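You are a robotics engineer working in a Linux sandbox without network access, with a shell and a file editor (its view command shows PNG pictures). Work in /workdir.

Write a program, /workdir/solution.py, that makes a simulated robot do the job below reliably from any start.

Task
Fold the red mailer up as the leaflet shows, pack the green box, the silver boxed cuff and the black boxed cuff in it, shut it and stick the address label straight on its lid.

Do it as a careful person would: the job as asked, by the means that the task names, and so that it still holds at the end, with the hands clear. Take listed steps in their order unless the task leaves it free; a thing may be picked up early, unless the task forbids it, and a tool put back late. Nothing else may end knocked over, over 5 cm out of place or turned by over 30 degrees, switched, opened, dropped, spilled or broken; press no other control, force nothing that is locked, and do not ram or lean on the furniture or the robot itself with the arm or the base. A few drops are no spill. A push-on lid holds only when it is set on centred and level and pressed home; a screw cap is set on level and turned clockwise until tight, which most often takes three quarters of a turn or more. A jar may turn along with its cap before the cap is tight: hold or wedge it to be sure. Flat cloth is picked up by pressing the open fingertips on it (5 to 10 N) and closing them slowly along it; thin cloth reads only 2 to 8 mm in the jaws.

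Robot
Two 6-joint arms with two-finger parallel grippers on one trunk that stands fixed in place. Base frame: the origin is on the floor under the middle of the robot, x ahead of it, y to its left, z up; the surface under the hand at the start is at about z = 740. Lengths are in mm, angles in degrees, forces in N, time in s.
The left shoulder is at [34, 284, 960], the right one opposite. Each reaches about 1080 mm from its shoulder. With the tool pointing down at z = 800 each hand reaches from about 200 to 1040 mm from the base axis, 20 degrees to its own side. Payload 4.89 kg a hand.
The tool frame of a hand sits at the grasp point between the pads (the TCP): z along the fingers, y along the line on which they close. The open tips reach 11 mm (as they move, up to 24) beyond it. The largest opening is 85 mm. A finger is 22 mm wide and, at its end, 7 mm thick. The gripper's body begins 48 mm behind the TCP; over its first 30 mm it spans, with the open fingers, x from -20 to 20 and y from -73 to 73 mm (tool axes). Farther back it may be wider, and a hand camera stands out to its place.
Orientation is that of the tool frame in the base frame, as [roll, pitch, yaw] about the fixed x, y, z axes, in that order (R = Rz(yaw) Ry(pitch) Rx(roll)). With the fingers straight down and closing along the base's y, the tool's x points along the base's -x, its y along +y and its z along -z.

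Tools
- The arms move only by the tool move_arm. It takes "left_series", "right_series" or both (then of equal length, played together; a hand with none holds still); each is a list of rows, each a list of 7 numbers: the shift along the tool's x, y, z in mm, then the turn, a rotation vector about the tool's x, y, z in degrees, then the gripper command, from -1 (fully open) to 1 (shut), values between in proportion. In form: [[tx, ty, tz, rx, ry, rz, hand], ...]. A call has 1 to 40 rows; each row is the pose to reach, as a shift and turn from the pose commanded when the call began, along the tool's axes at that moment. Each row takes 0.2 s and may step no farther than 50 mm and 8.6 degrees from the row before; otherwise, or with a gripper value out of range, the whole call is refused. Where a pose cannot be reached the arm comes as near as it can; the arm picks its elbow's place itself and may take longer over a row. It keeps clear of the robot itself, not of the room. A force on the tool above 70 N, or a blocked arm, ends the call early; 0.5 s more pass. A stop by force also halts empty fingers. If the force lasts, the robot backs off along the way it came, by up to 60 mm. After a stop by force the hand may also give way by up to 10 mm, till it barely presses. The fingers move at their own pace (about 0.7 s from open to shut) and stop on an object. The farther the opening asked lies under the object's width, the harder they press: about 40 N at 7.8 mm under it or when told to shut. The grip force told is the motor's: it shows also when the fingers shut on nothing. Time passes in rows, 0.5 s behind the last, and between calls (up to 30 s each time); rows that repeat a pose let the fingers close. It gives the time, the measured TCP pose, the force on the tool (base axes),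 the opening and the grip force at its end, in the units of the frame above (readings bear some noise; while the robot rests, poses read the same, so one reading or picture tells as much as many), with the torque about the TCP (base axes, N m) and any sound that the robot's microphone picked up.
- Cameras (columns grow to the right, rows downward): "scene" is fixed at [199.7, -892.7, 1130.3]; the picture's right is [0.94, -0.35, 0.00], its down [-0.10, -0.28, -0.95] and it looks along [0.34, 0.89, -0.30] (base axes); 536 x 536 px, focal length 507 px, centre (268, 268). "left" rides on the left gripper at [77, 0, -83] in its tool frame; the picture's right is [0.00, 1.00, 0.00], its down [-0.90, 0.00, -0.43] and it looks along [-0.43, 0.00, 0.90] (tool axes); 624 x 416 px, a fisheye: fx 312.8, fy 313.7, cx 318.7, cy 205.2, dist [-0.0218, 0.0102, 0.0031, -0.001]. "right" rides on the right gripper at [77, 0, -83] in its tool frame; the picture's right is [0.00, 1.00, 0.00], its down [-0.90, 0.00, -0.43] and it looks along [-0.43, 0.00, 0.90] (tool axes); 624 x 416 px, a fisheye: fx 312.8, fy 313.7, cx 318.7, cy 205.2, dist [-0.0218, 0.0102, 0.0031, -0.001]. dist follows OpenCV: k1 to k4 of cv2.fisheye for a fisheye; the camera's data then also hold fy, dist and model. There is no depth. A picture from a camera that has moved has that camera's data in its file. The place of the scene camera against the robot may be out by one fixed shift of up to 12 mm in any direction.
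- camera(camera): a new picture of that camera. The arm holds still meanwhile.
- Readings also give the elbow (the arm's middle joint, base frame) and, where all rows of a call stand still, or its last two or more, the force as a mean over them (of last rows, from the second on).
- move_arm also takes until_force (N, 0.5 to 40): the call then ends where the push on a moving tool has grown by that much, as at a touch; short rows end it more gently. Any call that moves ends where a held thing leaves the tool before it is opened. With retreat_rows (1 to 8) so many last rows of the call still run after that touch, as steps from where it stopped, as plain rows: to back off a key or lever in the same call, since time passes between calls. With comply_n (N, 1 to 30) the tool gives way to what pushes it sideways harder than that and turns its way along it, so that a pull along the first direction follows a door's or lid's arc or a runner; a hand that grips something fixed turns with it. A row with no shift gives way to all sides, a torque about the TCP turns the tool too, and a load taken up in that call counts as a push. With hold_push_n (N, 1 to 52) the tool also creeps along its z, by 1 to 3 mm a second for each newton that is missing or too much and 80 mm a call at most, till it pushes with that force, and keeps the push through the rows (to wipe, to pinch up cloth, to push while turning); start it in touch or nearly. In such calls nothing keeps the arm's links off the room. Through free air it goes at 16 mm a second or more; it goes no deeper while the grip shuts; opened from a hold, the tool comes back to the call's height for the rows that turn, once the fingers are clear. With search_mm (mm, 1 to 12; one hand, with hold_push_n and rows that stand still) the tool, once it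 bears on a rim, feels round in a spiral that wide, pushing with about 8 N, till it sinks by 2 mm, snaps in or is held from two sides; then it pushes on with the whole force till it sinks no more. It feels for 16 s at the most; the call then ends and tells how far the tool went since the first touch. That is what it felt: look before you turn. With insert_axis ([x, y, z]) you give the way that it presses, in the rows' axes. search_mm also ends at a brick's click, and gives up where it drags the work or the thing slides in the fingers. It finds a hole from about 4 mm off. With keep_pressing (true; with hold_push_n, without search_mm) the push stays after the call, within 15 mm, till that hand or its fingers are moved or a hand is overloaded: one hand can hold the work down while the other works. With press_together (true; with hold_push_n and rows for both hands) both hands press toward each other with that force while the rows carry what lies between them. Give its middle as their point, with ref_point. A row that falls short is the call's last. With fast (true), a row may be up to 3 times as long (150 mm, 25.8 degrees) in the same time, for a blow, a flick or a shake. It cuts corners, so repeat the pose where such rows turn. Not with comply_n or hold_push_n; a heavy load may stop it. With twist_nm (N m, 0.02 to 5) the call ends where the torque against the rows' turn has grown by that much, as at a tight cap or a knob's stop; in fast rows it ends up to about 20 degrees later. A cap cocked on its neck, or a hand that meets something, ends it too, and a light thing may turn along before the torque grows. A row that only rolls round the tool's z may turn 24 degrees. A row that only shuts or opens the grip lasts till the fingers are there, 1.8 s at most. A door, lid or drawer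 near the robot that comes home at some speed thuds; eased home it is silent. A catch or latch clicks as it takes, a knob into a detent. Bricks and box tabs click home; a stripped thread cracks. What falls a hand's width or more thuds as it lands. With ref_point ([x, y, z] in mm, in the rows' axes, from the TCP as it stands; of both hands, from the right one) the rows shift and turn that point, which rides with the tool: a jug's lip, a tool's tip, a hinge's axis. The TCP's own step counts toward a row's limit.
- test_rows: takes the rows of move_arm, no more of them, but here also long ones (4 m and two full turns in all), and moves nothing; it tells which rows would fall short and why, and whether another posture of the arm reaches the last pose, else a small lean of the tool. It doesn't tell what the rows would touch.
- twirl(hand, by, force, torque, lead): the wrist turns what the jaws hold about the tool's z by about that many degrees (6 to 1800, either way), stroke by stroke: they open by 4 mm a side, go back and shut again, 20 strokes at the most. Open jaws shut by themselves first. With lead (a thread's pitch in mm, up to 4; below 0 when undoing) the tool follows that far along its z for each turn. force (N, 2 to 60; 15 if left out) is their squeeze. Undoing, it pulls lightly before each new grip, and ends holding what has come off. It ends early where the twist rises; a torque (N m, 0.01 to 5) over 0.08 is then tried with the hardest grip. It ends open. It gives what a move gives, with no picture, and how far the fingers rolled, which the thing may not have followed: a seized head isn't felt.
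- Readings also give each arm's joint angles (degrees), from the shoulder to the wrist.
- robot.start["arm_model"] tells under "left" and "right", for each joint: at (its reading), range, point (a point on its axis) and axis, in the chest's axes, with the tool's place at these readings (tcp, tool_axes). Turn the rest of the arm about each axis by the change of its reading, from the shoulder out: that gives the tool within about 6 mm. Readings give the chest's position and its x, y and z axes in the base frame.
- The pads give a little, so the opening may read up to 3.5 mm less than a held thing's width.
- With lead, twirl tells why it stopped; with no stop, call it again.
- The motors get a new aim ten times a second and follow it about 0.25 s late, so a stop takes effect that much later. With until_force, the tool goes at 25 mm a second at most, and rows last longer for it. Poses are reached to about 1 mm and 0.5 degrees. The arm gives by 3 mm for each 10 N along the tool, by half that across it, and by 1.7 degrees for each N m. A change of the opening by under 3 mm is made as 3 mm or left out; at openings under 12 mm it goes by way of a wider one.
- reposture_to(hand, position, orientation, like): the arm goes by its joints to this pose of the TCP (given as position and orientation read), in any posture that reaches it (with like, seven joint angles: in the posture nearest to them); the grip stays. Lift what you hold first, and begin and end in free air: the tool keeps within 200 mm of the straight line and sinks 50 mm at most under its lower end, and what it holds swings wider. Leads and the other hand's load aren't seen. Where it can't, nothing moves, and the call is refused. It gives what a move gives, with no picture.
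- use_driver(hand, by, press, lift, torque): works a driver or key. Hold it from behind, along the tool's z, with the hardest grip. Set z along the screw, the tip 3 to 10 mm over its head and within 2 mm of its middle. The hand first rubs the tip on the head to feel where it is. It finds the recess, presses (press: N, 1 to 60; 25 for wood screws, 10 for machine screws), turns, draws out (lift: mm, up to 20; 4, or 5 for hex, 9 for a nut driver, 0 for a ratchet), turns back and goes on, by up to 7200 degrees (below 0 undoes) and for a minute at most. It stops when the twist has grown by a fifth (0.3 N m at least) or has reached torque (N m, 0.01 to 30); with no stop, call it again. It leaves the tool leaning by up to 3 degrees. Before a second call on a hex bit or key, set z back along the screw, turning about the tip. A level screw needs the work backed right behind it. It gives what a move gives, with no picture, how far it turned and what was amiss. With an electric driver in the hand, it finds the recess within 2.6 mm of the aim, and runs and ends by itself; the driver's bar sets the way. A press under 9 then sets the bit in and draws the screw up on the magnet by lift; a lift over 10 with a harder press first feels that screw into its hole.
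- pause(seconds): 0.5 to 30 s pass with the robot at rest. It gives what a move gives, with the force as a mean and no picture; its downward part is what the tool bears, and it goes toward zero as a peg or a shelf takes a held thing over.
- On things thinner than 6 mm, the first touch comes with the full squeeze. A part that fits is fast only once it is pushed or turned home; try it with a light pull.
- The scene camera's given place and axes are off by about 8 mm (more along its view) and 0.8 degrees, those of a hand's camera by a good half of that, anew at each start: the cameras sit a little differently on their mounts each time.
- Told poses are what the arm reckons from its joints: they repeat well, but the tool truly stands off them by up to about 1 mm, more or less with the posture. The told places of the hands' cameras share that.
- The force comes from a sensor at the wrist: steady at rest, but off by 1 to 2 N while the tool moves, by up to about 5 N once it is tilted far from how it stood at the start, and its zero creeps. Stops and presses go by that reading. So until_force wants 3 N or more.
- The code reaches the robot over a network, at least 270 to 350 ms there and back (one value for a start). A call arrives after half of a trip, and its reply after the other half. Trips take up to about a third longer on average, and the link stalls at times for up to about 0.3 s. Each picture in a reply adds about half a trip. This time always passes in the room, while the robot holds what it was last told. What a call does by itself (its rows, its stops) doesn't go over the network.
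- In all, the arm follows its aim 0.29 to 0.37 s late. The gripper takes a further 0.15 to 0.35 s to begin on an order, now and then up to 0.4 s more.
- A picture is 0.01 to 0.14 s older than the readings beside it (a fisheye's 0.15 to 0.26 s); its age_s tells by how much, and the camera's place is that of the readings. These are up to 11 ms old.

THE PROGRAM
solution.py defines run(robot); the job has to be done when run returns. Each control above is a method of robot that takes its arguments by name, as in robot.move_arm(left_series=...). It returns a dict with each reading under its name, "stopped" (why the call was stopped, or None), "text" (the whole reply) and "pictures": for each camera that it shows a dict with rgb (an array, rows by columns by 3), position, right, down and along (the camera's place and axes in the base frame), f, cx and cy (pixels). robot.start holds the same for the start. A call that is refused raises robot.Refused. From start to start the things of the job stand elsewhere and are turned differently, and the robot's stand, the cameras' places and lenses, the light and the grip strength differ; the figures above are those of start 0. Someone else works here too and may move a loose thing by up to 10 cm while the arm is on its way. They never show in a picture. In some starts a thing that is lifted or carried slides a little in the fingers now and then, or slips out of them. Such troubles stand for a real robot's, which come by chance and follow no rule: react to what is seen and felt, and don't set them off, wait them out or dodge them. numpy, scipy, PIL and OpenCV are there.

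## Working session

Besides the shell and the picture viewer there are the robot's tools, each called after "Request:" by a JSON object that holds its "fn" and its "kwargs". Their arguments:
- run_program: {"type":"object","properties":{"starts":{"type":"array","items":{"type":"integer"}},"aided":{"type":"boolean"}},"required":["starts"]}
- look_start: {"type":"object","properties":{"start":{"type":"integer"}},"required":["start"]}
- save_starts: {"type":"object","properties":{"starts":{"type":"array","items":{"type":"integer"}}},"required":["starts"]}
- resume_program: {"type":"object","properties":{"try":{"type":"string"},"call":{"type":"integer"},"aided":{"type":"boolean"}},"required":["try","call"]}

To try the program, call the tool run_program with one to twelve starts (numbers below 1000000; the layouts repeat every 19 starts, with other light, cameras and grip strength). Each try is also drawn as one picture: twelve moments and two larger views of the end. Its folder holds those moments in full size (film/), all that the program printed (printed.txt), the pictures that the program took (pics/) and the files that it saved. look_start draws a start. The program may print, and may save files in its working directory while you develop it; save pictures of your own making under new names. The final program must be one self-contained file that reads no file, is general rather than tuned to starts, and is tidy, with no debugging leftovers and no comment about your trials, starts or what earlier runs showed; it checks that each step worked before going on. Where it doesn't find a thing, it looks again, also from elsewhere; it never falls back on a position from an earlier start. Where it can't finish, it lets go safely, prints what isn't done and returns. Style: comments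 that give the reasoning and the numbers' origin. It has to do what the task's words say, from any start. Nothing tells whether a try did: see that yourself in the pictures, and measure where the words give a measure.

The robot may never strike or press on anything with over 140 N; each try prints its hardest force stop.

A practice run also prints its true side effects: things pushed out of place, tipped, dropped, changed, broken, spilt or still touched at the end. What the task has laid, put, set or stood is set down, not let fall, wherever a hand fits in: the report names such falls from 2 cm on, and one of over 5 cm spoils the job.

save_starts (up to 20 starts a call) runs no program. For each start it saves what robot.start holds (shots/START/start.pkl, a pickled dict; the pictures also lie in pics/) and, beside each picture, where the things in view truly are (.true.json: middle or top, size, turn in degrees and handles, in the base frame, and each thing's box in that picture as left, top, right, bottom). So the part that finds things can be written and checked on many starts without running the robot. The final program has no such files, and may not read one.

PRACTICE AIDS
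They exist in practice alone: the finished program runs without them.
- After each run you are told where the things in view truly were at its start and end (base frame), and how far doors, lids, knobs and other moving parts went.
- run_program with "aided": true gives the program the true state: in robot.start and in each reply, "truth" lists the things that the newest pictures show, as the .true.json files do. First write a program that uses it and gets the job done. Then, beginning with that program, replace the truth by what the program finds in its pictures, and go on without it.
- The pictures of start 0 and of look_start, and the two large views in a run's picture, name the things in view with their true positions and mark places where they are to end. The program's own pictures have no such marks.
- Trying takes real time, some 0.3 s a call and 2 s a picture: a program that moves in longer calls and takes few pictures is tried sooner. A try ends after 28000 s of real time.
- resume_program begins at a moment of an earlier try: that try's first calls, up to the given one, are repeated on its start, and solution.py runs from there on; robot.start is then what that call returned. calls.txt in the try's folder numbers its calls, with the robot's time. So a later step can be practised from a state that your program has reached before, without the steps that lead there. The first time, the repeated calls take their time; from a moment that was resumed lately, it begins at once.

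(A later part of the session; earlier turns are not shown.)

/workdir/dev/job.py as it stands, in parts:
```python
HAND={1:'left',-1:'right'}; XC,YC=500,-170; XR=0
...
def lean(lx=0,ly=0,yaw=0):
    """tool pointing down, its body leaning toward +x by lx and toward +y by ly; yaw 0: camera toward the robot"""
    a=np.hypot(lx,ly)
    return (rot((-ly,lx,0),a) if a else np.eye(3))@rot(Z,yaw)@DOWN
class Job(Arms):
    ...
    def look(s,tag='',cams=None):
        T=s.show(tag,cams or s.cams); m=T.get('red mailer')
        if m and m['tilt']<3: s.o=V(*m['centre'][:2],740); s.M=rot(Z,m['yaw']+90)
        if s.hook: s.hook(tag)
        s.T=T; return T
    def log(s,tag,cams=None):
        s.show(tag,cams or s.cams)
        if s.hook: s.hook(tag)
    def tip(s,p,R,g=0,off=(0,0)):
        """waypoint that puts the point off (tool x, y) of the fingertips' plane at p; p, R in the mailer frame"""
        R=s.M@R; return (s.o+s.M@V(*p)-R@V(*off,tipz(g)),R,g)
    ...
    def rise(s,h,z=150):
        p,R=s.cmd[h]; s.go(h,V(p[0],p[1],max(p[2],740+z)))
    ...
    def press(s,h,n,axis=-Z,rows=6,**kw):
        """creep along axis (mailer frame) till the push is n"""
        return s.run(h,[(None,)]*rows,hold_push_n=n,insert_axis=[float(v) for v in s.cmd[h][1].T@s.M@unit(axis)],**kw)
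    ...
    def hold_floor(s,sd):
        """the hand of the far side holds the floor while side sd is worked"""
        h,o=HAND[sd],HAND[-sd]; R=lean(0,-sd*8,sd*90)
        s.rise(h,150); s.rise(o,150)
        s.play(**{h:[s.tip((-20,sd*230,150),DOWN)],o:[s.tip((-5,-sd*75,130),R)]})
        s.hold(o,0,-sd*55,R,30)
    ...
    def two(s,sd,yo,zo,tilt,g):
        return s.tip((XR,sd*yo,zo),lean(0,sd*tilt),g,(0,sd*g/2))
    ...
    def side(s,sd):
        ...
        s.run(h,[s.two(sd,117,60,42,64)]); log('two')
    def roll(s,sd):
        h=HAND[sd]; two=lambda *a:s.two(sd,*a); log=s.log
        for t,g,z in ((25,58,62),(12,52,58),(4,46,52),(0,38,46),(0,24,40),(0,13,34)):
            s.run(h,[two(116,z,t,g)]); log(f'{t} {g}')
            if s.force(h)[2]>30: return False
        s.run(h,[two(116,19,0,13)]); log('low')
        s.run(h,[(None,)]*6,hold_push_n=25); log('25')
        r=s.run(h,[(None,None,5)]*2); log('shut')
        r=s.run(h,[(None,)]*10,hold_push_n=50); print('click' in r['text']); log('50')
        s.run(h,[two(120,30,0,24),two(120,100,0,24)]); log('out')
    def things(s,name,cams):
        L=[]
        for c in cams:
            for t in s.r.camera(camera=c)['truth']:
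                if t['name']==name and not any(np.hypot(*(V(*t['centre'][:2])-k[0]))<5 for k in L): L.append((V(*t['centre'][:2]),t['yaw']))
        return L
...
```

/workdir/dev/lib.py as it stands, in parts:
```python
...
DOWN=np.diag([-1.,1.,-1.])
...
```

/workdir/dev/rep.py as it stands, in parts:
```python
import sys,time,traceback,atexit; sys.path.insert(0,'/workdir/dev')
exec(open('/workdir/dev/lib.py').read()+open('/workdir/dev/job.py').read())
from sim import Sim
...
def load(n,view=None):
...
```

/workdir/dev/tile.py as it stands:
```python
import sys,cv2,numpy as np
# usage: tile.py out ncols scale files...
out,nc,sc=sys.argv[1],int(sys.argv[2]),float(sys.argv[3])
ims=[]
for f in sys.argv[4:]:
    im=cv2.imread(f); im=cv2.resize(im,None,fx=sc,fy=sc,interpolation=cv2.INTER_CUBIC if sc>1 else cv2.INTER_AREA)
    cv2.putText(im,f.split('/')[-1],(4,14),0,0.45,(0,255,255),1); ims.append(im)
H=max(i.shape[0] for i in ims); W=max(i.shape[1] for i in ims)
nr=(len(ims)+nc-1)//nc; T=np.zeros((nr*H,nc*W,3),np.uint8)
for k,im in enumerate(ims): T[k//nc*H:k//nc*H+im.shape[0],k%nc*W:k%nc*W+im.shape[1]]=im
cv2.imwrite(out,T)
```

```bash
cd /workdir; python - <<'E'
s=open('dev/job.py').read()
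a=s.index("    def roll"); b=s.index("    def things(")
s=s[:a]+'''    def roll(s,sd):
        h=HAND[sd]; two=lambda *a:s.two(sd,*a); log=s.log
        s.run(h,[two(116,z,t,g) for t,g,z in ((25,58,62),(12,52,58),(4,46,52),(0,38,46),(0,38,46),(0,24,40),(0,24,40),(0,24,30))]); log('rolled')
        s.latch(sd)
    def latch(s,sd):
        h=HAND[sd]; log=s.log
        at=lambda y,g,pitch=0:s.tip((XR,sd*y,29),lean(pitch,0),g)
        for y,g in ((106.5,19),(109,14),(110,0)):
            s.run(h,[at(y,g)]); s.run(h,[at(y,g,p) for p in (5,-5,5,-5,0)]); log(f'G{g}')
        s.run(h,[(None,None,40)]*2); log('Open')
        s.run(h,[s.tip((XR,sd*109,18),DOWN,40)])
        r=s.press(h,45,rows=8); print('click' in r['text']); log('Pressed')
        s.rise(h,130)
'''+s[b:]
open('dev/job.py','w').write(s)
E
cat > tmp/e.py <<'E'
def run(robot,J=None):
    J=Job(robot); J.cams=('right',); J.look('start'); J.gap['right']=24
    J.run('right',[J.two(-1,116,30,0,24)]); J.latch(-1); J.cams=('scene','left','right'); J.look('Right side')
    J.hold_floor(1); J.look('Held'); J.side(1); J.log('Side'); J.roll(1); J.look('Left side')
E
cat dev/lib.py dev/job.py tmp/e.py > solution.py
```

```text
(no output)
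```

Request:
{"fn": "resume_program", "kwargs": {"try": "042_start0", "call": 272, "aided": true}}

```text
start 0: the program ran to its end; ended at 492 s after 102 calls; force stops 0; side effects: po mailer is still touched; picture: runs/044_start0/film.png
truly, at the start (base frame, mm): red mailer middle [531.0, -30.0, 741.0], turned -89.0 degrees; green box middle [397.0, 284.0, 751.0], turned -23.0 degrees; red mailer inside top [535.0, -30.0, 743.0], turned -89.0 degrees; boxed cuff middle [547.0, -377.0, 774.0], turned 65.0 degrees; boxed cuff middle [730.0, -280.0, 774.0], turned -57.0 degrees; address label middle [614.0, 282.0, 815.0], turned -61.0 degrees; red mailer right inner wall middle [537.0, -268.0, 741.0], turned to 0.0 degrees (shut 90.0, open 0.0); label feeder middle [643.0, 298.0, 777.0], turned -61.0 degrees; red mailer right wall top middle [536.0, -226.0, 741.0], turned to 0.0 degrees (shut 90.0, open 0.0); red mailer left back ear middle [632.0, 113.0, 741.0], turned to 0.0 degrees (shut 90.0, open 0.0); red mailer right outer wall middle [535.0, -183.0, 741.0], turned to -0.0 degrees (shut 90.0, open 0.0); red mailer left lid wing middle [738.0, 107.0, 741.0], turned to 0.0 degrees (shut 90.0, open 0.0); red mailer left wall top middle [526.0, 166.0, 741.0], turned to 0.0 degrees (shut 90.0, open 0.0); red mailer left inner wall middle [525.0, 208.0, 741.0], turned to 0.0 degrees (shut 90.0, open 0.0); red mailer right front ear middle [430.0, -173.0, 741.0], turned to -0.0 degrees (shut 90.0, open 0.0); red mailer left outer wall middle [527.0, 123.0, 741.0], turned to -0.0 degrees (shut 90.0, open 0.0)
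truly, at the end (base frame, mm): red mailer middle [543.0, -165.0, 741.0], turned -92.0 degrees; green box middle [397.0, 284.0, 751.0], turned -23.0 degrees; red mailer inside top [547.0, -165.0, 743.0], turned -92.0 degrees; boxed cuff middle [541.0, -631.0, 774.0], turned 0.0 degrees; address label middle [614.0, 282.0, 815.0], turned -61.0 degrees; red mailer left wall top middle [547.0, -55.0, 820.0], turned to 93.1 degrees (shut 90.0, open 0.0); red mailer right inner wall middle [540.0, -271.0, 781.0], turned to 85.6 degrees (shut 90.0, open 0.0); red mailer right outer wall middle [540.0, -278.0, 781.0], turned to 89.7 degrees (shut 90.0, open 0.0); red mailer right wall top middle [540.0, -275.0, 820.0], turned to 93.9 degrees (shut 90.0, open 0.0); red mailer left inner wall middle [547.0, -58.0, 781.0], turned to 86.3 degrees (shut 90.0, open 0.0); red mailer left outer wall middle [547.0, -51.0, 781.0], turned to 89.7 degrees (shut 90.0, open 0.0); red mailer left lid wing middle [628.0, -36.0, 884.0], turned to 0.0 degrees (shut 90.0, open 0.0); red mailer front wall middle [478.0, -162.0, 781.0], turned to 90.8 degrees (shut 90.0, open 0.0); red mailer back wall middle [610.0, -167.0, 781.0], turned to 89.4 degrees (shut 90.0, open 0.0); red mailer lid middle [623.0, -167.0, 884.0], turned to -10.4 degrees (shut 90.0, open 0.0); red mailer right lid wing middle [632.0, -296.0, 882.0], turned to -27.7 degrees (shut 90.0, open 0.0)
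truly, parts that move: red mailer right inner wall turns from 90 (shut) to 0 (open) degrees: 0 at the start, 0 to 110.4 on the way, 85.6 at the end; red mailer right wall top turns from 90 (shut) to 0 (open) degrees: 0 at the start, 0 to 98.1 on the way, 93.9 at the end; red mailer left back ear turns from 90 (shut) to 0 (open) degrees: 0 at the start, 0 to 91.4 on the way, 91.2 at the end; red mailer right outer wall turns from 90 (shut) to 0 (open) degrees: -0 at the start, -0 to 90.1 on the way, 89.7 at the end; red mailer left lid wing turns from 90 (shut) to 0 (open) degrees: 0 at the start, 0 to 0 on the way, 0 at the end; red mailer left wall top turns from 90 (shut) to 0 (open) degrees: 0 at the start, 0 to 98.8 on the way, 93.1 at the end; red mailer left inner wall turns from 90 (shut) to 0 (open) degrees: 0 at the start, 0 to 110 on the way, 86.3 at the end; red mailer right front ear turns from 90 (shut) to 0 (open) degrees: -0 at the start, -0 to 89.7 on the way, 89.6 at the end
G19 382.7 | ([543.0, -165.0, 741.0], -92.0, 0) bw=89 fw=91 lbe=91 lfe=92 riw=74 rlw=-28 row=89 rwt=91 | F [-4.4  3.4 30. ] [-0.7  7.3  8. ]
G14 387.6 | ([543.0, -165.0, 741.0], -92.0, 0) bw=89 fw=91 lbe=91 lfe=91 rfe=90 riw=96 rlw=-28 row=89 rwt=76 | F [-4.6  2.8 30.2] [0.8 7.6 4.9]
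G0 392.5 | ([543.0, -165.0, 741.0], -92.0, 0) bw=89 fw=91 lbe=91 lfe=91 rfe=90 riw=109 rlw=-28 row=90 rwt=71 | F [-4.8  3.5 30.6] [ 0.6 -1.7  2.4]
Open 394.7 | ([543.0, -165.0, 741.0], -92.0, 0) bw=89 fw=91 lbe=91 lfe=91 rfe=90 riw=102 rlw=-28 row=90 rwt=78 | F [-4.7  3.  29.9] [0.3 0.1 0.3]
True
Pressed 399.1 | ([543.0, -165.0, 741.0], -92.0, 0) bw=89 fw=91 lbe=91 lfe=91 rfe=90 riw=86 row=90 rwt=95 | F [-2.5  1.9 28.1] [-7.7  0.1 44.7]
Right side 401.2 | ([543.0, -165.0, 741.0], -92.0, 0) bw=89 fw=91 lbe=91 lfe=91 l=-10 rfe=90 riw=86 rlw=-28 row=90 rwt=94 | F [-4.   2.9 29.3] [ 0.5  0.1 -0.3]
Held 415.5 | ([543.0, -165.0, 741.0], -92.0, 0) bw=89 fw=91 lbe=91 lfe=91 l=-10 riw=86 rlw=-28 row=90 rwt=94 | F [ 0.2 -0.8 -0.7] [-6.3 -0.9 29.7]
Side 454.6 | ([543.0, -165.0, 741.0], -92.0, 0) bw=89 fw=91 lbe=91 lfe=91 liw=25 low=90 lwt=40 l=-10 riw=86 row=90 rwt=94 | F [0.  3.8 1.3] [-3.8 -1.8 29.3]
G19 466.7 | ([543.0, -165.0, 741.0], -92.0, 0) bw=89 fw=91 lfe=90 liw=68 low=89 lwt=96 l=-10 rbe=90 riw=86 rlw=-28 row=90 rwt=94 | F [-1.9 -5.3  5.8] [-3.3 -1.4 29.1]
G14 472.5 | ([543.0, -165.0, 741.0], -92.0, 0) bw=89 fw=91 lfe=90 liw=94 low=89 lwt=77 l=-10 rbe=90 riw=86 row=90 rwt=94 | F [ 0.2 -5.8  5.6] [-2.6 -0.9 27.9]
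G0 478.5 | ([543.0, -165.0, 741.0], -92.0, 0) bw=89 fw=91 lfe=90 liw=108 low=90 lwt=72 l=-10 rbe=90 riw=86 row=90 rwt=94 | F [0.9 1.7 2.3] [-3.7 -1.3 29.5]
Open 481.7 | ([543.0, -165.0, 741.0], -92.0, 0) bw=89 fw=91 lfe=90 liw=102 low=90 lwt=77 l=-10 rbe=90 riw=86 row=90 rwt=94 | F [-0.7 -0.7 -0.1] [-3.6 -1.1 28.7]
True
Pressed 486.9 | ([543.0, -165.0, 741.0], -92.0, 0) bw=89 fw=91 lfe=90 liw=86 low=90 lwt=94 l=-10 rbe=90 riw=86 row=90 rwt=94 | F [-10.5   5.4  44.4] [-3.  -1.9 29.8]
Left side 489.9 | ([543.0, -165.0, 741.0], -92.0, 0) bw=89 fw=91 lfe=90 liw=86 low=90 lwt=93 l=-10 rbe=90 riw=86 rlw=-28 row=90 rwt=94 | F [-0.5 -0.4  0.4] [-4.3 -1.9 31.1]
```

```bash
cd /workdir; tail -1 runs/044_start0/calls.txt; ls runs/003_start0/pics/*.png runs/044_start0/film/; python dev/tile.py tmp/a.png 2 1.0 runs/003_start0/pics/005_right.png runs/003_start0/pics/010_right.png runs/003_start0/pics/014_right.png $(ls runs/044_start0/pics/*scene.png | tail -1); cat shots/0/pics/*scene.true.json | python -c "
import json,sys
d=json.load(sys.stdin)
for t in d['things']:
    if 'mailer ' not in t['name'] or 'inside' in t['name']: print(t)
print({k:v for k,v in d.items() if k!='things'})"
```

```text
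374 491.3 s camera
runs/003_start0/pics/000_left.png
runs/003_start0/pics/000_right.png
runs/003_start0/pics/000_scene.png
runs/003_start0/pics/005_right.png
runs/003_start0/pics/007_right.png
runs/003_start0/pics/010_right.png
runs/003_start0/pics/012_right.png
runs/003_start0/pics/014_right.png
runs/003_start0/pics/017_right.png
runs/003_start0/pics/019_right.png
runs/003_start0/pics/021_right.png
runs/003_start0/pics/025_left.png
runs/003_start0/pics/028_left.png

runs/044_start0/film/:
00_375s.png
01_402s.png
02_416s.png
03_436s.png
04_445s.png
05_452s.png
06_455s.png
07_461s.png
08_473s.png
09_482s.png
10_487s.png
11_492s.png
{'name': 'red mailer', 'centre': [531.0, -30.0, 741.0], 'size': [226.0, 133.0, 3.0], 'yaw': -89.0, 'tilt': 0, 'foot_top_z': [740.0, 743.0], 'box': [225, 292, 331, 345]}
{'name': 'green box', 'centre': [397.0, 284.0, 751.0], 'size': [55.0, 40.0, 22.0], 'yaw': -23.0, 'tilt': 0, 'foot_top_z': [740.0, 762.0], 'box': [164, 265, 189, 279]}
{'name': 'red mailer inside', 'top': [535.0, -30.0, 743.0], 'size': [182.0, 106.0], 'yaw': -89.0}
{'name': 'boxed cuff', 'centre': [547.0, -377.0, 774.0], 'size': [84.0, 58.0, 68.0], 'yaw': 65.0, 'tilt': 0, 'foot_top_z': [740.0, 807.0], 'box': [351, 348, 404, 425]}
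{'name': 'boxed cuff', 'centre': [730.0, -280.0, 774.0], 'size': [84.0, 58.0, 68.0], 'yaw': -57.0, 'tilt': 0, 'foot_top_z': [740.0, 807.0], 'box': [407, 307, 473, 368]}
{'name': 'address label', 'centre': [614.0, 282.0, 815.0], 'size': [100.0, 100.0, 0.0], 'yaw': -61.0, 'tilt': 0, 'foot_top_z': [814.0, 816.0], 'box': [233, 232, 288, 247]}
{'name': 'label feeder', 'centre': [643.0, 298.0, 777.0], 'size': [120.0, 118.0, 75.0], 'yaw': -61.0, 'tilt': 0, 'foot_top_z': [740.0, 815.0], 'box': [239, 230, 300, 273]}
{'time_s': 0.0}
```

View /workdir/tmp/a.png

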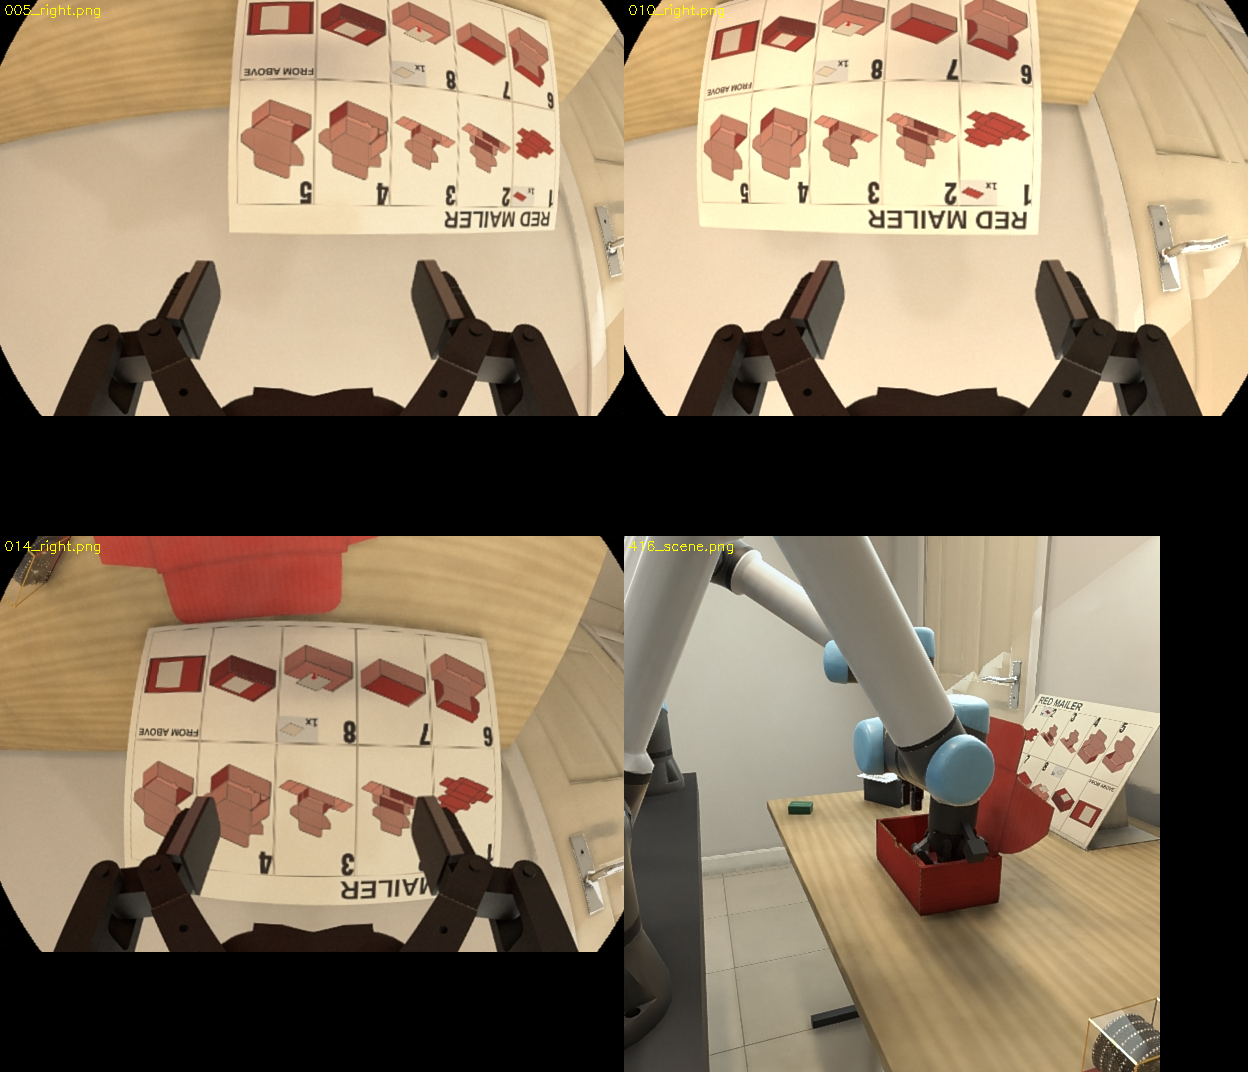

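```bash
cd /workdir; python - <<'E'
import cv2,numpy as np
a=cv2.imread('runs/003_start0/pics/014_right.png')[90:215,130:500][::-1,::-1]
a=cv2.resize(a,None,fx=3.5,fy=3.5,interpolation=cv2.INTER_CUBIC)
T=[]
for i in range(19):
    im=cv2.imread(f'shots/{i}/pics/000_scene.png')
    import json; c=json.load(open(f'shots/{i}/pics/000_scene.json'))
    x0=376 if c['position'][1]<0 else 0
    T.append(cv2.resize(im[150:370,x0:x0+160],None,fx=1.15,fy=1.15))
T+= [T[0]*0]*2
b=np.vstack([np.hstack(T[i:i+7]) for i in (0,7,14)])
w=min(a.shape[1],b.shape[1]); cv2.imwrite('tmp/a.png',np.vstack([a[:,:w],b[:,:w]]))
E
```

```text
(no output)
```

View /workdir/tmp/a.png

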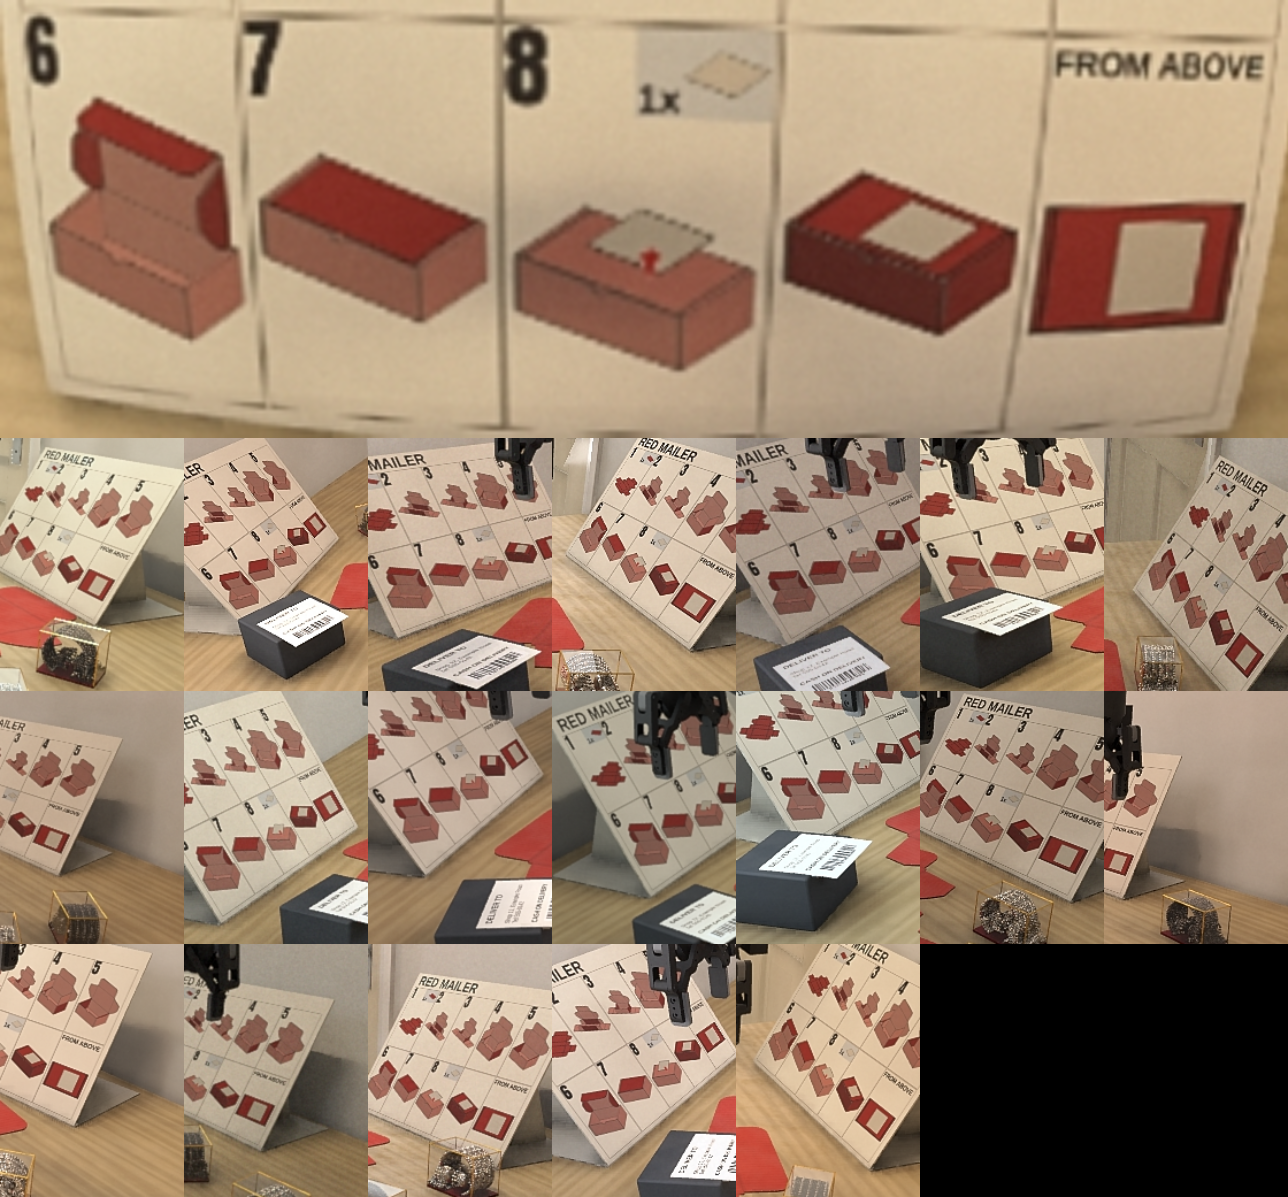

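```bash
cd /workdir; ls; ls dev tmp | head -100; cat dev/lib.py
```

```text
dev
log.txt
pics
runs
shots
solution.py
start0
tmp
dev:
base0.py
cam.py
job.py
job_old.py
kin.py
lib.py
rep.py
sim.py
tile.py
top.py

tmp:
a.png
b.png
bw.pkl
e.py
ears.pkl
fw.pkl
scenes0.png
scenes1.png
t.py
import numpy as np, cv2, pickle, json
from scipy.spatial.transform import Rotation as Rot
np.set_printoptions(precision=1,suppress=True,linewidth=200)
def rpy(o): return Rot.from_euler('xyz', o, degrees=True).as_matrix()
def rot(axis, deg):
    a=np.array(axis,float); return Rot.from_rotvec(a/np.linalg.norm(a)*np.radians(deg)).as_matrix()
X,Y,Z=np.eye(3)
DOWN=np.diag([-1.,1.,-1.])
def V(*a): return np.array(a,float)
def frame(z,y):
    z=np.array(z,float); z/=np.linalg.norm(z); y=np.array(y,float); y=y-z*(y@z); y/=np.linalg.norm(y)
    return np.column_stack([np.cross(y,z),y,z])
def gcmd(gap): return float(np.clip(1-2*gap/85,-1,1))
def note(*a):
    with open('log.txt','a') as f: print(*a,file=f)
class Arms:
    def __init__(s,robot):
        s.r=robot; s.last=robot.start; s.cmd={}; s.gap={}
        for h in ('left','right'):
            s.cmd[h]=s.aim(h); g=s.last[h+'_finger_gap']; s.gap[h]=0 if g<4 else min(85,g)
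    def pose(s,h): return np.array(s.last[h+'_position'],float), rpy(s.last[h+'_orientation'])
    def aim(s,h):
        p,R=s.pose(h); F=s.force(h); n=np.linalg.norm(F)
        return (p-R@(V(.15,.15,.3)*(R.T@F)) if n>4 else p),R
    def force(s,h): return np.array(s.last[h+'_force'],float)
    def play(s,step=40,turn=8,**kw):
        W={h:kw.pop(h) for h in ('left','right') if h in kw}
        n=max(len(w) for w in W.values())
        cur={h:(*s.cmd[h],s.gap[h]) for h in W}; rows={h:[] for h in W}
        for i in range(n):
            nxt={}; m=1
            for h in W:
                w=W[h][min(i,len(W[h])-1)]; w=tuple(w)+(None,)*(3-len(w))
                nxt[h]=tuple(c if v is None else v for c,v in zip(cur[h],w))
                m=max(m,np.ceil(np.linalg.norm(nxt[h][0]-cur[h][0])/step-1e-6),np.ceil(np.degrees(Rot.from_matrix(cur[h][1].T@nxt[h][1]).magnitude())/turn-1e-6))
            for h in W:
                (p0,R0,g0),(p1,R1,g1)=cur[h],nxt[h]; rv=Rot.from_matrix(R0.T@R1).as_rotvec()
                for k in range(1,int(m)+1):
                    rows[h].append((p0+(p1-p0)*k/m,R0@Rot.from_rotvec(rv*k/m).as_matrix(),g0+(g1-g0)*k/m))
            cur=nxt
        N=len(next(iter(rows.values())))
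        for a in range(0,N,40):
            args={}
            for h in W:
                p0,R0=s.cmd[h]
                args[h+'_series']=[[*map(float,R0.T@(p-p0)),*map(float,Rot.from_matrix(R0.T@R).as_rotvec(degrees=True)),gcmd(g)] for p,R,g in rows[h][a:a+40]]
            s.last=s.r.move_arm(**args,**kw)
            for h in W: note(f"  t={s.last['time_s']:.1f} {h} n={len(rows[h][a:a+40])} err={s.pose(h)[0]-rows[h][a:a+40][-1][0]} F={s.force(h)} gap={s.last[h+'_finger_gap']:.1f}/{s.last[h+'_finger_force']:.0f} {kw or ''} {s.last['stopped'] or ''} {'CLICK' if 'click' in s.last['text'] else ''}")
            for h in W:
                p,R,g=rows[h][a:a+40][-1]; s.gap[h]=g
                q,Q=s.aim(h); free=np.linalg.norm(s.force(h))<4
                s.cmd[h]=(q,Q) if s.last['stopped'] or 'hold_push_n' in kw or (free and np.linalg.norm(q-p)>2) else (p,R)
                if free and np.linalg.norm(q-p)>2 and not s.last['stopped']: note('   resync',q-p)
            if s.last['stopped']:
                if 'as much as was asked' not in s.last['stopped']: raise RuntimeError(s.last['stopped'])
                break
        return s.last
    def go(s,h,p=None,R=None,g=None,**kw):
        return s.play(**{h:[(None if p is None else np.array(p,float),R,g)]},**kw)
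    def truth(s,cams=('scene',)):
        T={}
        for c in cams:
            for t in s.r.camera(camera=c).get('truth',[]): T[t['name'].replace('red mailer ','')]=t
        return T
    def show(s,tag='',cams=('scene',)):
        T=s.truth(cams); m=T.get('red mailer')
        ab=lambda n:''.join(w[0] for w in n.split())
        for out in (print,note)[not tag[:1].isupper():]: out(tag,s.last['time_s'],'|',m and (m['centre'],m['yaw'],m['tilt']),' '.join(f"{ab(n)}={t['now']:.0f}" for n,t in sorted(T.items()) if 'now' in t and abs(t['now'])>.5),'| F',s.force('left'),s.force('right'))
        return T
def tipz(gap): return 11-44+np.sqrt(57.5**2-(37-(85.4-gap)/2)**2)
```

```bash
cd /workdir; cat dev/job.py; cat tmp/e.py
```

```text
HAND={1:'left',-1:'right'}; XC,YC=500,-170; XR=0
def cs(a): return np.cos(np.radians(a)),np.sin(np.radians(a))
def unit(v): v=np.array(v,float); return v/np.linalg.norm(v)
def lean(lx=0,ly=0,yaw=0):
    """tool pointing down, its body leaning toward +x by lx and toward +y by ly; yaw 0: camera toward the robot"""
    a=np.hypot(lx,ly)
    return (rot((-ly,lx,0),a) if a else np.eye(3))@rot(Z,yaw)@DOWN
class Job(Arms):
    def __init__(s,robot):
        super().__init__(robot); s.hook=None; s.cams=('scene',)
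    def look(s,tag='',cams=None):
        T=s.show(tag,cams or s.cams); m=T.get('red mailer')
        if m and m['tilt']<3: s.o=V(*m['centre'][:2],740); s.M=rot(Z,m['yaw']+90)
        if s.hook: s.hook(tag)
        s.T=T; return T
    def log(s,tag,cams=None):
        s.show(tag,cams or s.cams)
        if s.hook: s.hook(tag)
    def tip(s,p,R,g=0,off=(0,0)):
        """waypoint that puts the point off (tool x, y) of the fingertips' plane at p; p, R in the mailer frame"""
        R=s.M@R; return (s.o+s.M@V(*p)-R@V(*off,tipz(g)),R,g)
    def where(s,h,off=(0,0)):
        p,R=s.pose(h); return s.M.T@(p+R@V(*off,tipz(min(85,s.last[h+'_finger_gap'])))-s.o)
    def run(s,h,ws,**kw): return s.play(**{h:ws},**kw)
    def rise(s,h,z=150):
        p,R=s.cmd[h]; s.go(h,V(p[0],p[1],max(p[2],740+z)))
    def hold(s,h,x,y,R,n=20,high=120):
        low=7*abs(R[2,1])+11*abs(R[2,0])
        s.run(h,[s.tip((x,y,high),R),s.tip((x,y,14+low),R)])
        s.run(h,[s.tip((x,y,-6),R)],until_force=5)
        s.run(h,[(None,)]*6,hold_push_n=n,keep_pressing=True,insert_axis=[float(v) for v in (s.M@R).T@-Z])
    def press(s,h,n,axis=-Z,rows=6,**kw):
        """creep along axis (mailer frame) till the push is n"""
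        return s.run(h,[(None,)]*rows,hold_push_n=n,insert_axis=[float(v) for v in s.cmd[h][1].T@s.M@unit(axis)],**kw)
    def rub(s,h,E,u,r,cam=-X,pre=4,top=45,n=3,shrink=1.5,g=78):
        R0=frame(-Z,u)
        if R0[:,0]@cam<0: R0=frame(-Z,-u)
        sg=np.sign(u@R0[:,1]); off=(0,-sg*g/2)
        at=lambda d,z,t=3.5,g=g:s.tip(E+u*d+Z*z,rot(np.cross(Z,u),-t)@R0,g,(0,-sg*g/2))
        for k in range(3):
            s.run(h,[at(-8,120 if k==0 else 60),at(-8,8)]); F1=s.force(h); s.run(h,[at(-8,-6)],until_force=3); z0=s.where(h,off)[2]+.3
            s.run(h,[at(-6,z0+.8),at(-3,z0)]); d=-3; F0=s.force(h)
            while -(s.force(h)-F0)@s.M@u<pre+1.5*k and d<12: d+=1; s.run(h,[at(d,z0)])
            note('   rub z0',round(z0,1),'d',d,s.where(h,off),s.force(h))
            s.run(h,[at(d+r-(r-shrink*j/n)*cs(top*j/n)[0],z0+(r-shrink*j/n)*cs(top*j/n)[1]) for j in range(1,n+1)])
            F=-(s.force(h)-F1)@s.M@u; s.log('rubbed')
            if F>2: break
            print('rub again',F)
        s.run(h,[at(-8,r*.6,12),at(-10,20,30),at(-4,7,40)])
        return at
    def back_wall(s):
        s.play(left=[s.tip((200,120,200),DOWN)],right=[s.tip((200,-150,200),DOWN,78)])
        s.hold('left',226,20,lean(0,10))
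        at=s.rub('right',V(226,-168,0),Y,66)
        s.rise('left',60); s.hold('left',-44,20,lean(-20,10,-30),30,60); along=68
        def wing(a,b,w,g=0,psi=35,out=0):
            rb,n=V(cs(b)[0],0,cs(b)[1]),V(-cs(b)[1],0,cs(b)[0]); c,sn=cs(w); d=-Y*c+n*sn
            z=-(d*cs(psi)[0]+rb*cs(psi)[1]); p=V(66.5+79*cs(a)[0],-102,1.5+79*cs(a)[1])+along*rb+39*d-z*out
            return s.o+s.M@p,s.M@frame(z,Y*sn+n*c),g
        s.run('right',[at(14,7,40),at(24,10,30),wing(0,0,75,78,15,-4),wing(0,0,78,50,35),wing(0,0,80,16)]); s.run('right',[(None,None,0),(None,)])
        s.run('right',[wing(*k) for k in ((15,15,76),(30,30,68),(45,44,56),(60,58,42),(75,68,27),(90,78,12),(103,83,5),(115,88,0))])
        s.run('right',[wing(*k) for k in ((135,96,-8),(150,100,-15),(163,100,-15))]); s.log('163')
        s.press('right',33,V(-.2,0,-1),10); s.log('Over')
        along+=(s.pose('right')[0]-wing(163,100,-15)[0])[2]; note('along',along)
        s.run('right',[wing(*k) for k in ((160,100,-15),(145,98,-12),(130,92,-8),(110,80,0),(90,63,0))])
        s.run('left',[s.tip((-50,25,60),lean(-20,10,-30)),s.tip((-30,120,200),DOWN)]); s.log('free')
        s.o=V(s.o[0],YC,740); s.run('right',[wing(90,63,0)],step=25)
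        s.o=V(max(XC,s.o[0]+10),YC,740); s.M=np.eye(3); s.run('right',[wing(90,63,0)],step=25,turn=4)
        s.run('right',[wing(90,63,0,50),(None,),wing(90,63,0,50,out=70)]); s.look('Back wall')
    def front_wall(s):
        s.rise('right',190); s.rise('left',150)
        s.play(left=[s.tip((-100,140,150),DOWN,78)],right=[s.tip((-20,-230,190),DOWN),s.tip((-105,-30,130),lean(0,-10))])
        s.hold('right',-105,-20,lean(0,-10))
        at=s.rub('left',V(-100,170,0),-Y,60)
        s.rise('right',60); s.hold('right',36,-45,lean(-8,-6),35,60)
        def ear(a,w,g=0,psi=40,out=0):
            rb,n=V(-cs(a)[0],0,cs(a)[1]),V(cs(a)[1],0,cs(a)[0]); c,sn=cs(w); d=Y*c+n*sn
            z=-(d*cs(psi)[0]+rb*cs(psi)[1]); p=V(-66.5,110,1.5)+52*rb+39*d-z*out
            return s.o+s.M@p,s.M@frame(z,Y*sn-n*c),g
        s.run('left',[at(14,7,40),at(24,10,30),ear(0,75,78,15,-2),ear(0,78,50),ear(0,80,16)]); s.run('left',[(None,None,0),(None,)]); s.log('Pinched')
        s.run('left',[ear(*k) for k in ((15,78),(30,72),(45,62),(60,50),(75,35),(88,20),(98,6),(98,6))]); s.log('Raised')
        s.run('left',[ear(*k) for k in ((88,-8),(80,-22),(80,-22),(68,-5))]); s.run('left',[ear(68,-5,50),(None,),ear(68,-5,50,out=70)]); s.log('Rests')
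        def push(a,r=64):
            c,sn=cs(a); R=lean(-np.interp(a,[120,170],[42,25]),np.interp(a,[90,150],[0,15]),-90)
            return s.tip((-66.5-r*c-1.5*sn,60,1.5+r*sn-1.5*c),R,0,(0,7))
        s.run('left',[s.tip((-150,200,130),lean(-20,20)),s.tip((-180,120,100),lean(-35,10,-70)),push(25,120),push(25,70)]+[push(a,62) for a in (38,50,65,80,95,110,125,140,150,160)]); s.log('160')
        s.press('left',35,V(.1,0,-1),8); s.log('Over')
        s.run('left',[push(a) for a in (155,140,125,110,95,80)]+[push(70,110)]); s.look('Front wall')
    def ear(s,sd,e,top=170,z=24,r=47):
        """sd side, e=-1 front +1 back"""
        h=HAND[sd]; inn=V(-e,0,0); H=V(e*66.5,sd*110,1.5)
        def at(a,zz=z,rr=r):
            c,sn=cs(a); d=V(0,sd,0)*c+inn*sn; nrm=V(0,sd,0)*sn-inn*c
            if e>0: R=lean(*V(np.interp(a,[-20,40,130,170],[12,0,-10,-11]),sd*np.interp(a,[0,45,90,130,170],[53,46,36,24,10])))
            else: R=lean(*V(np.interp(a,[0,50,130,170],[-14,0,10,11]),sd*np.interp(a,[-20,50,90,130,170],[0,34,36,24,10])))
            R=rot(Z,sd*e*np.clip(a,-45,0))@R; n=R.T@nrm
            p=H+d*rr+nrm*(1.5+11*abs(n[0])+7*abs(n[1])); p[2]=zz
            return s.tip(p,R)
        s.run(h,([at(-10,110,150),at(-45,40,130),at(-62,z,70)] if e>0 else [at(-20,110,100),at(-64,100,52)])+[at(-62,z,52)]); s.log('in')
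        s.run(h,[at(a) for a in np.arange(-50,91,10)],step=30); s.log('90')
        s.run(h,[at(a) for a in np.arange(100,top+1,10)],step=30); s.log('ear max')
        s.run(h,[at(150),at(130),at(105),at(80),at(70,z,55),at(70,110,90)]); s.log('ear rest')
    def hold_floor(s,sd):
        """the hand of the far side holds the floor while side sd is worked"""
        h,o=HAND[sd],HAND[-sd]; R=lean(0,-sd*8,sd*90)
        s.rise(h,150); s.rise(o,150)
        s.play(**{h:[s.tip((-20,sd*230,150),DOWN)],o:[s.tip((-5,-sd*75,130),R)]})
        s.hold(o,0,-sd*55,R,30)
    def ears(s,sd):
        s.hold_floor(sd); s.ear(sd,1); s.ear(sd,-1)
    def true_walls(s,sd):
        h=HAND[sd]; R=lean(-12,sd*10)
        f=lambda x,z:s.tip((x,sd*75,z),R,0,(-11,0))
        s.run(h,[f(-100,120),f(-100,45),f(-72,45),f(-63,45),f(-63,45),f(-72,45),f(-100,45),f(-100,120)]); s.log('front')
        R=lean(18,sd*55); b=lambda x,y,z:s.tip((x,sd*y,z),R,0,(11,0))
        s.run(h,[b(60,260,130),b(100,230,50),b(95,95,42),b(72,95,42),b(63,95,42),b(63,95,42),b(72,95,42),b(95,95,42),b(100,230,50),b(60,260,130)]); s.log('back')
    def two(s,sd,yo,zo,tilt,g):
        return s.tip((XR,sd*yo,zo),lean(0,sd*tilt),g,(0,sd*g/2))
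    def upper(s,sd,y,z,tilt,g):
        return s.tip((XR,sd*y,z),lean(0,sd*tilt),g,(0,-sd*(g/2+3.5)))
    def side(s,sd):
        h=HAND[sd]; log=s.log
        at=s.rub(h,V(XR,sd*277,0),-sd*Y,80,top=40)
        s.run(h,[at(14,7,40),at(26,18,40)]); log('under')
        P=lambda a,r,t,g=78:at(164-r*cs(a)[0],r*cs(a)[1],t,g)
        s.run(h,[P(20,135,40),P(35,130,40),P(50,125,35),P(65,122,35),P(80,120,35),P(95,118,35),P(106,113,35,45)]); log('over')
        s.run(h,[P(95,118,35,45),P(85,122,35),P(65,130,35),P(50,150,35),P(45,190,40)]); log('free')
        u=lambda a,r,t,g=66:s.upper(sd,113+r*cs(a)[0],r*cs(a)[1],t,g)
        s.run(h,[u(40,165,45),u(45,125,45),u(60,118,45),u(75,116,45)]); log('75')
        s.run(h,[u(90,115,45),u(105,113,45)]); log('105')
        s.run(h,[s.two(sd,117,60,42,64)]); log('two')
    def roll(s,sd):
        h=HAND[sd]; two=lambda *a:s.two(sd,*a); log=s.log
        s.run(h,[two(116,z,t,g) for t,g,z in ((25,58,62),(12,52,58),(4,46,52),(0,38,46),(0,38,46),(0,24,40),(0,24,40),(0,24,30))]); log('rolled')
        s.latch(sd)
    def latch(s,sd):
        h=HAND[sd]; log=s.log
        at=lambda y,g,pitch=0:s.tip((XR,sd*y,29),lean(pitch,0),g)
        for y,g in ((106.5,19),(109,14),(110,0)):
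            s.run(h,[at(y,g)]); s.run(h,[at(y,g,p) for p in (5,-5,5,-5,0)]); log(f'G{g}')
        s.run(h,[(None,None,40)]*2); log('Open')
        s.run(h,[s.tip((XR,sd*109,18),DOWN,40)])
        r=s.press(h,45,rows=8); print('click' in r['text']); log('Pressed')
        s.rise(h,130)
    def things(s,name,cams):
        L=[]
        for c in cams:
            for t in s.r.camera(camera=c)['truth']:
                if t['name']==name and not any(np.hypot(*(V(*t['centre'][:2])-k[0]))<5 for k in L): L.append((V(*t['centre'][:2]),t['yaw']))
        return L
    def pick(s,h,c,yaw,width,z,high=130):
        R=lean(yaw=(yaw+90)%180-90); g=min(85,width+20)
        s.run(h,[(V(*c,740+high+z),R,g),(V(*c,740+z),R,g)])
        s.run(h,[(None,None,width-5)]*2); note('   grip',s.last[h+'_finger_gap'],s.last[h+'_finger_force'])
    def put(s,h,c,R,z,high=130):
        s.go(h,V(*c,s.cmd[h][0][2]),R); s.go(h,V(*c,740+z+6))
        s.go(h,V(*c,740+z-8),until_force=4); note('   put',s.pose(h)[0])
        s.run(h,[(None,None,s.gap[h]+18)]*2); s.rise(h,z+high)
    def park(s):
        L=sorted(s.things('boxed cuff',('scene','right')),key=lambda k:k[0][1]); s.parked=[V(690,-630),V(540,-630)]
        for (c,yaw),to in zip(L,s.parked):
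            s.pick('right',c,yaw,58,45); s.rise('right',45+85); s.put('right',to,DOWN,45)
def run(robot,J=None):
    J=Job(robot); J.cams=('right',); J.look('start'); J.gap['right']=24
    J.run('right',[J.two(-1,116,30,0,24)]); J.latch(-1); J.cams=('scene','left','right'); J.look('Right side')
    J.hold_floor(1); J.look('Held'); J.side(1); J.log('Side'); J.roll(1); J.look('Left side')
```

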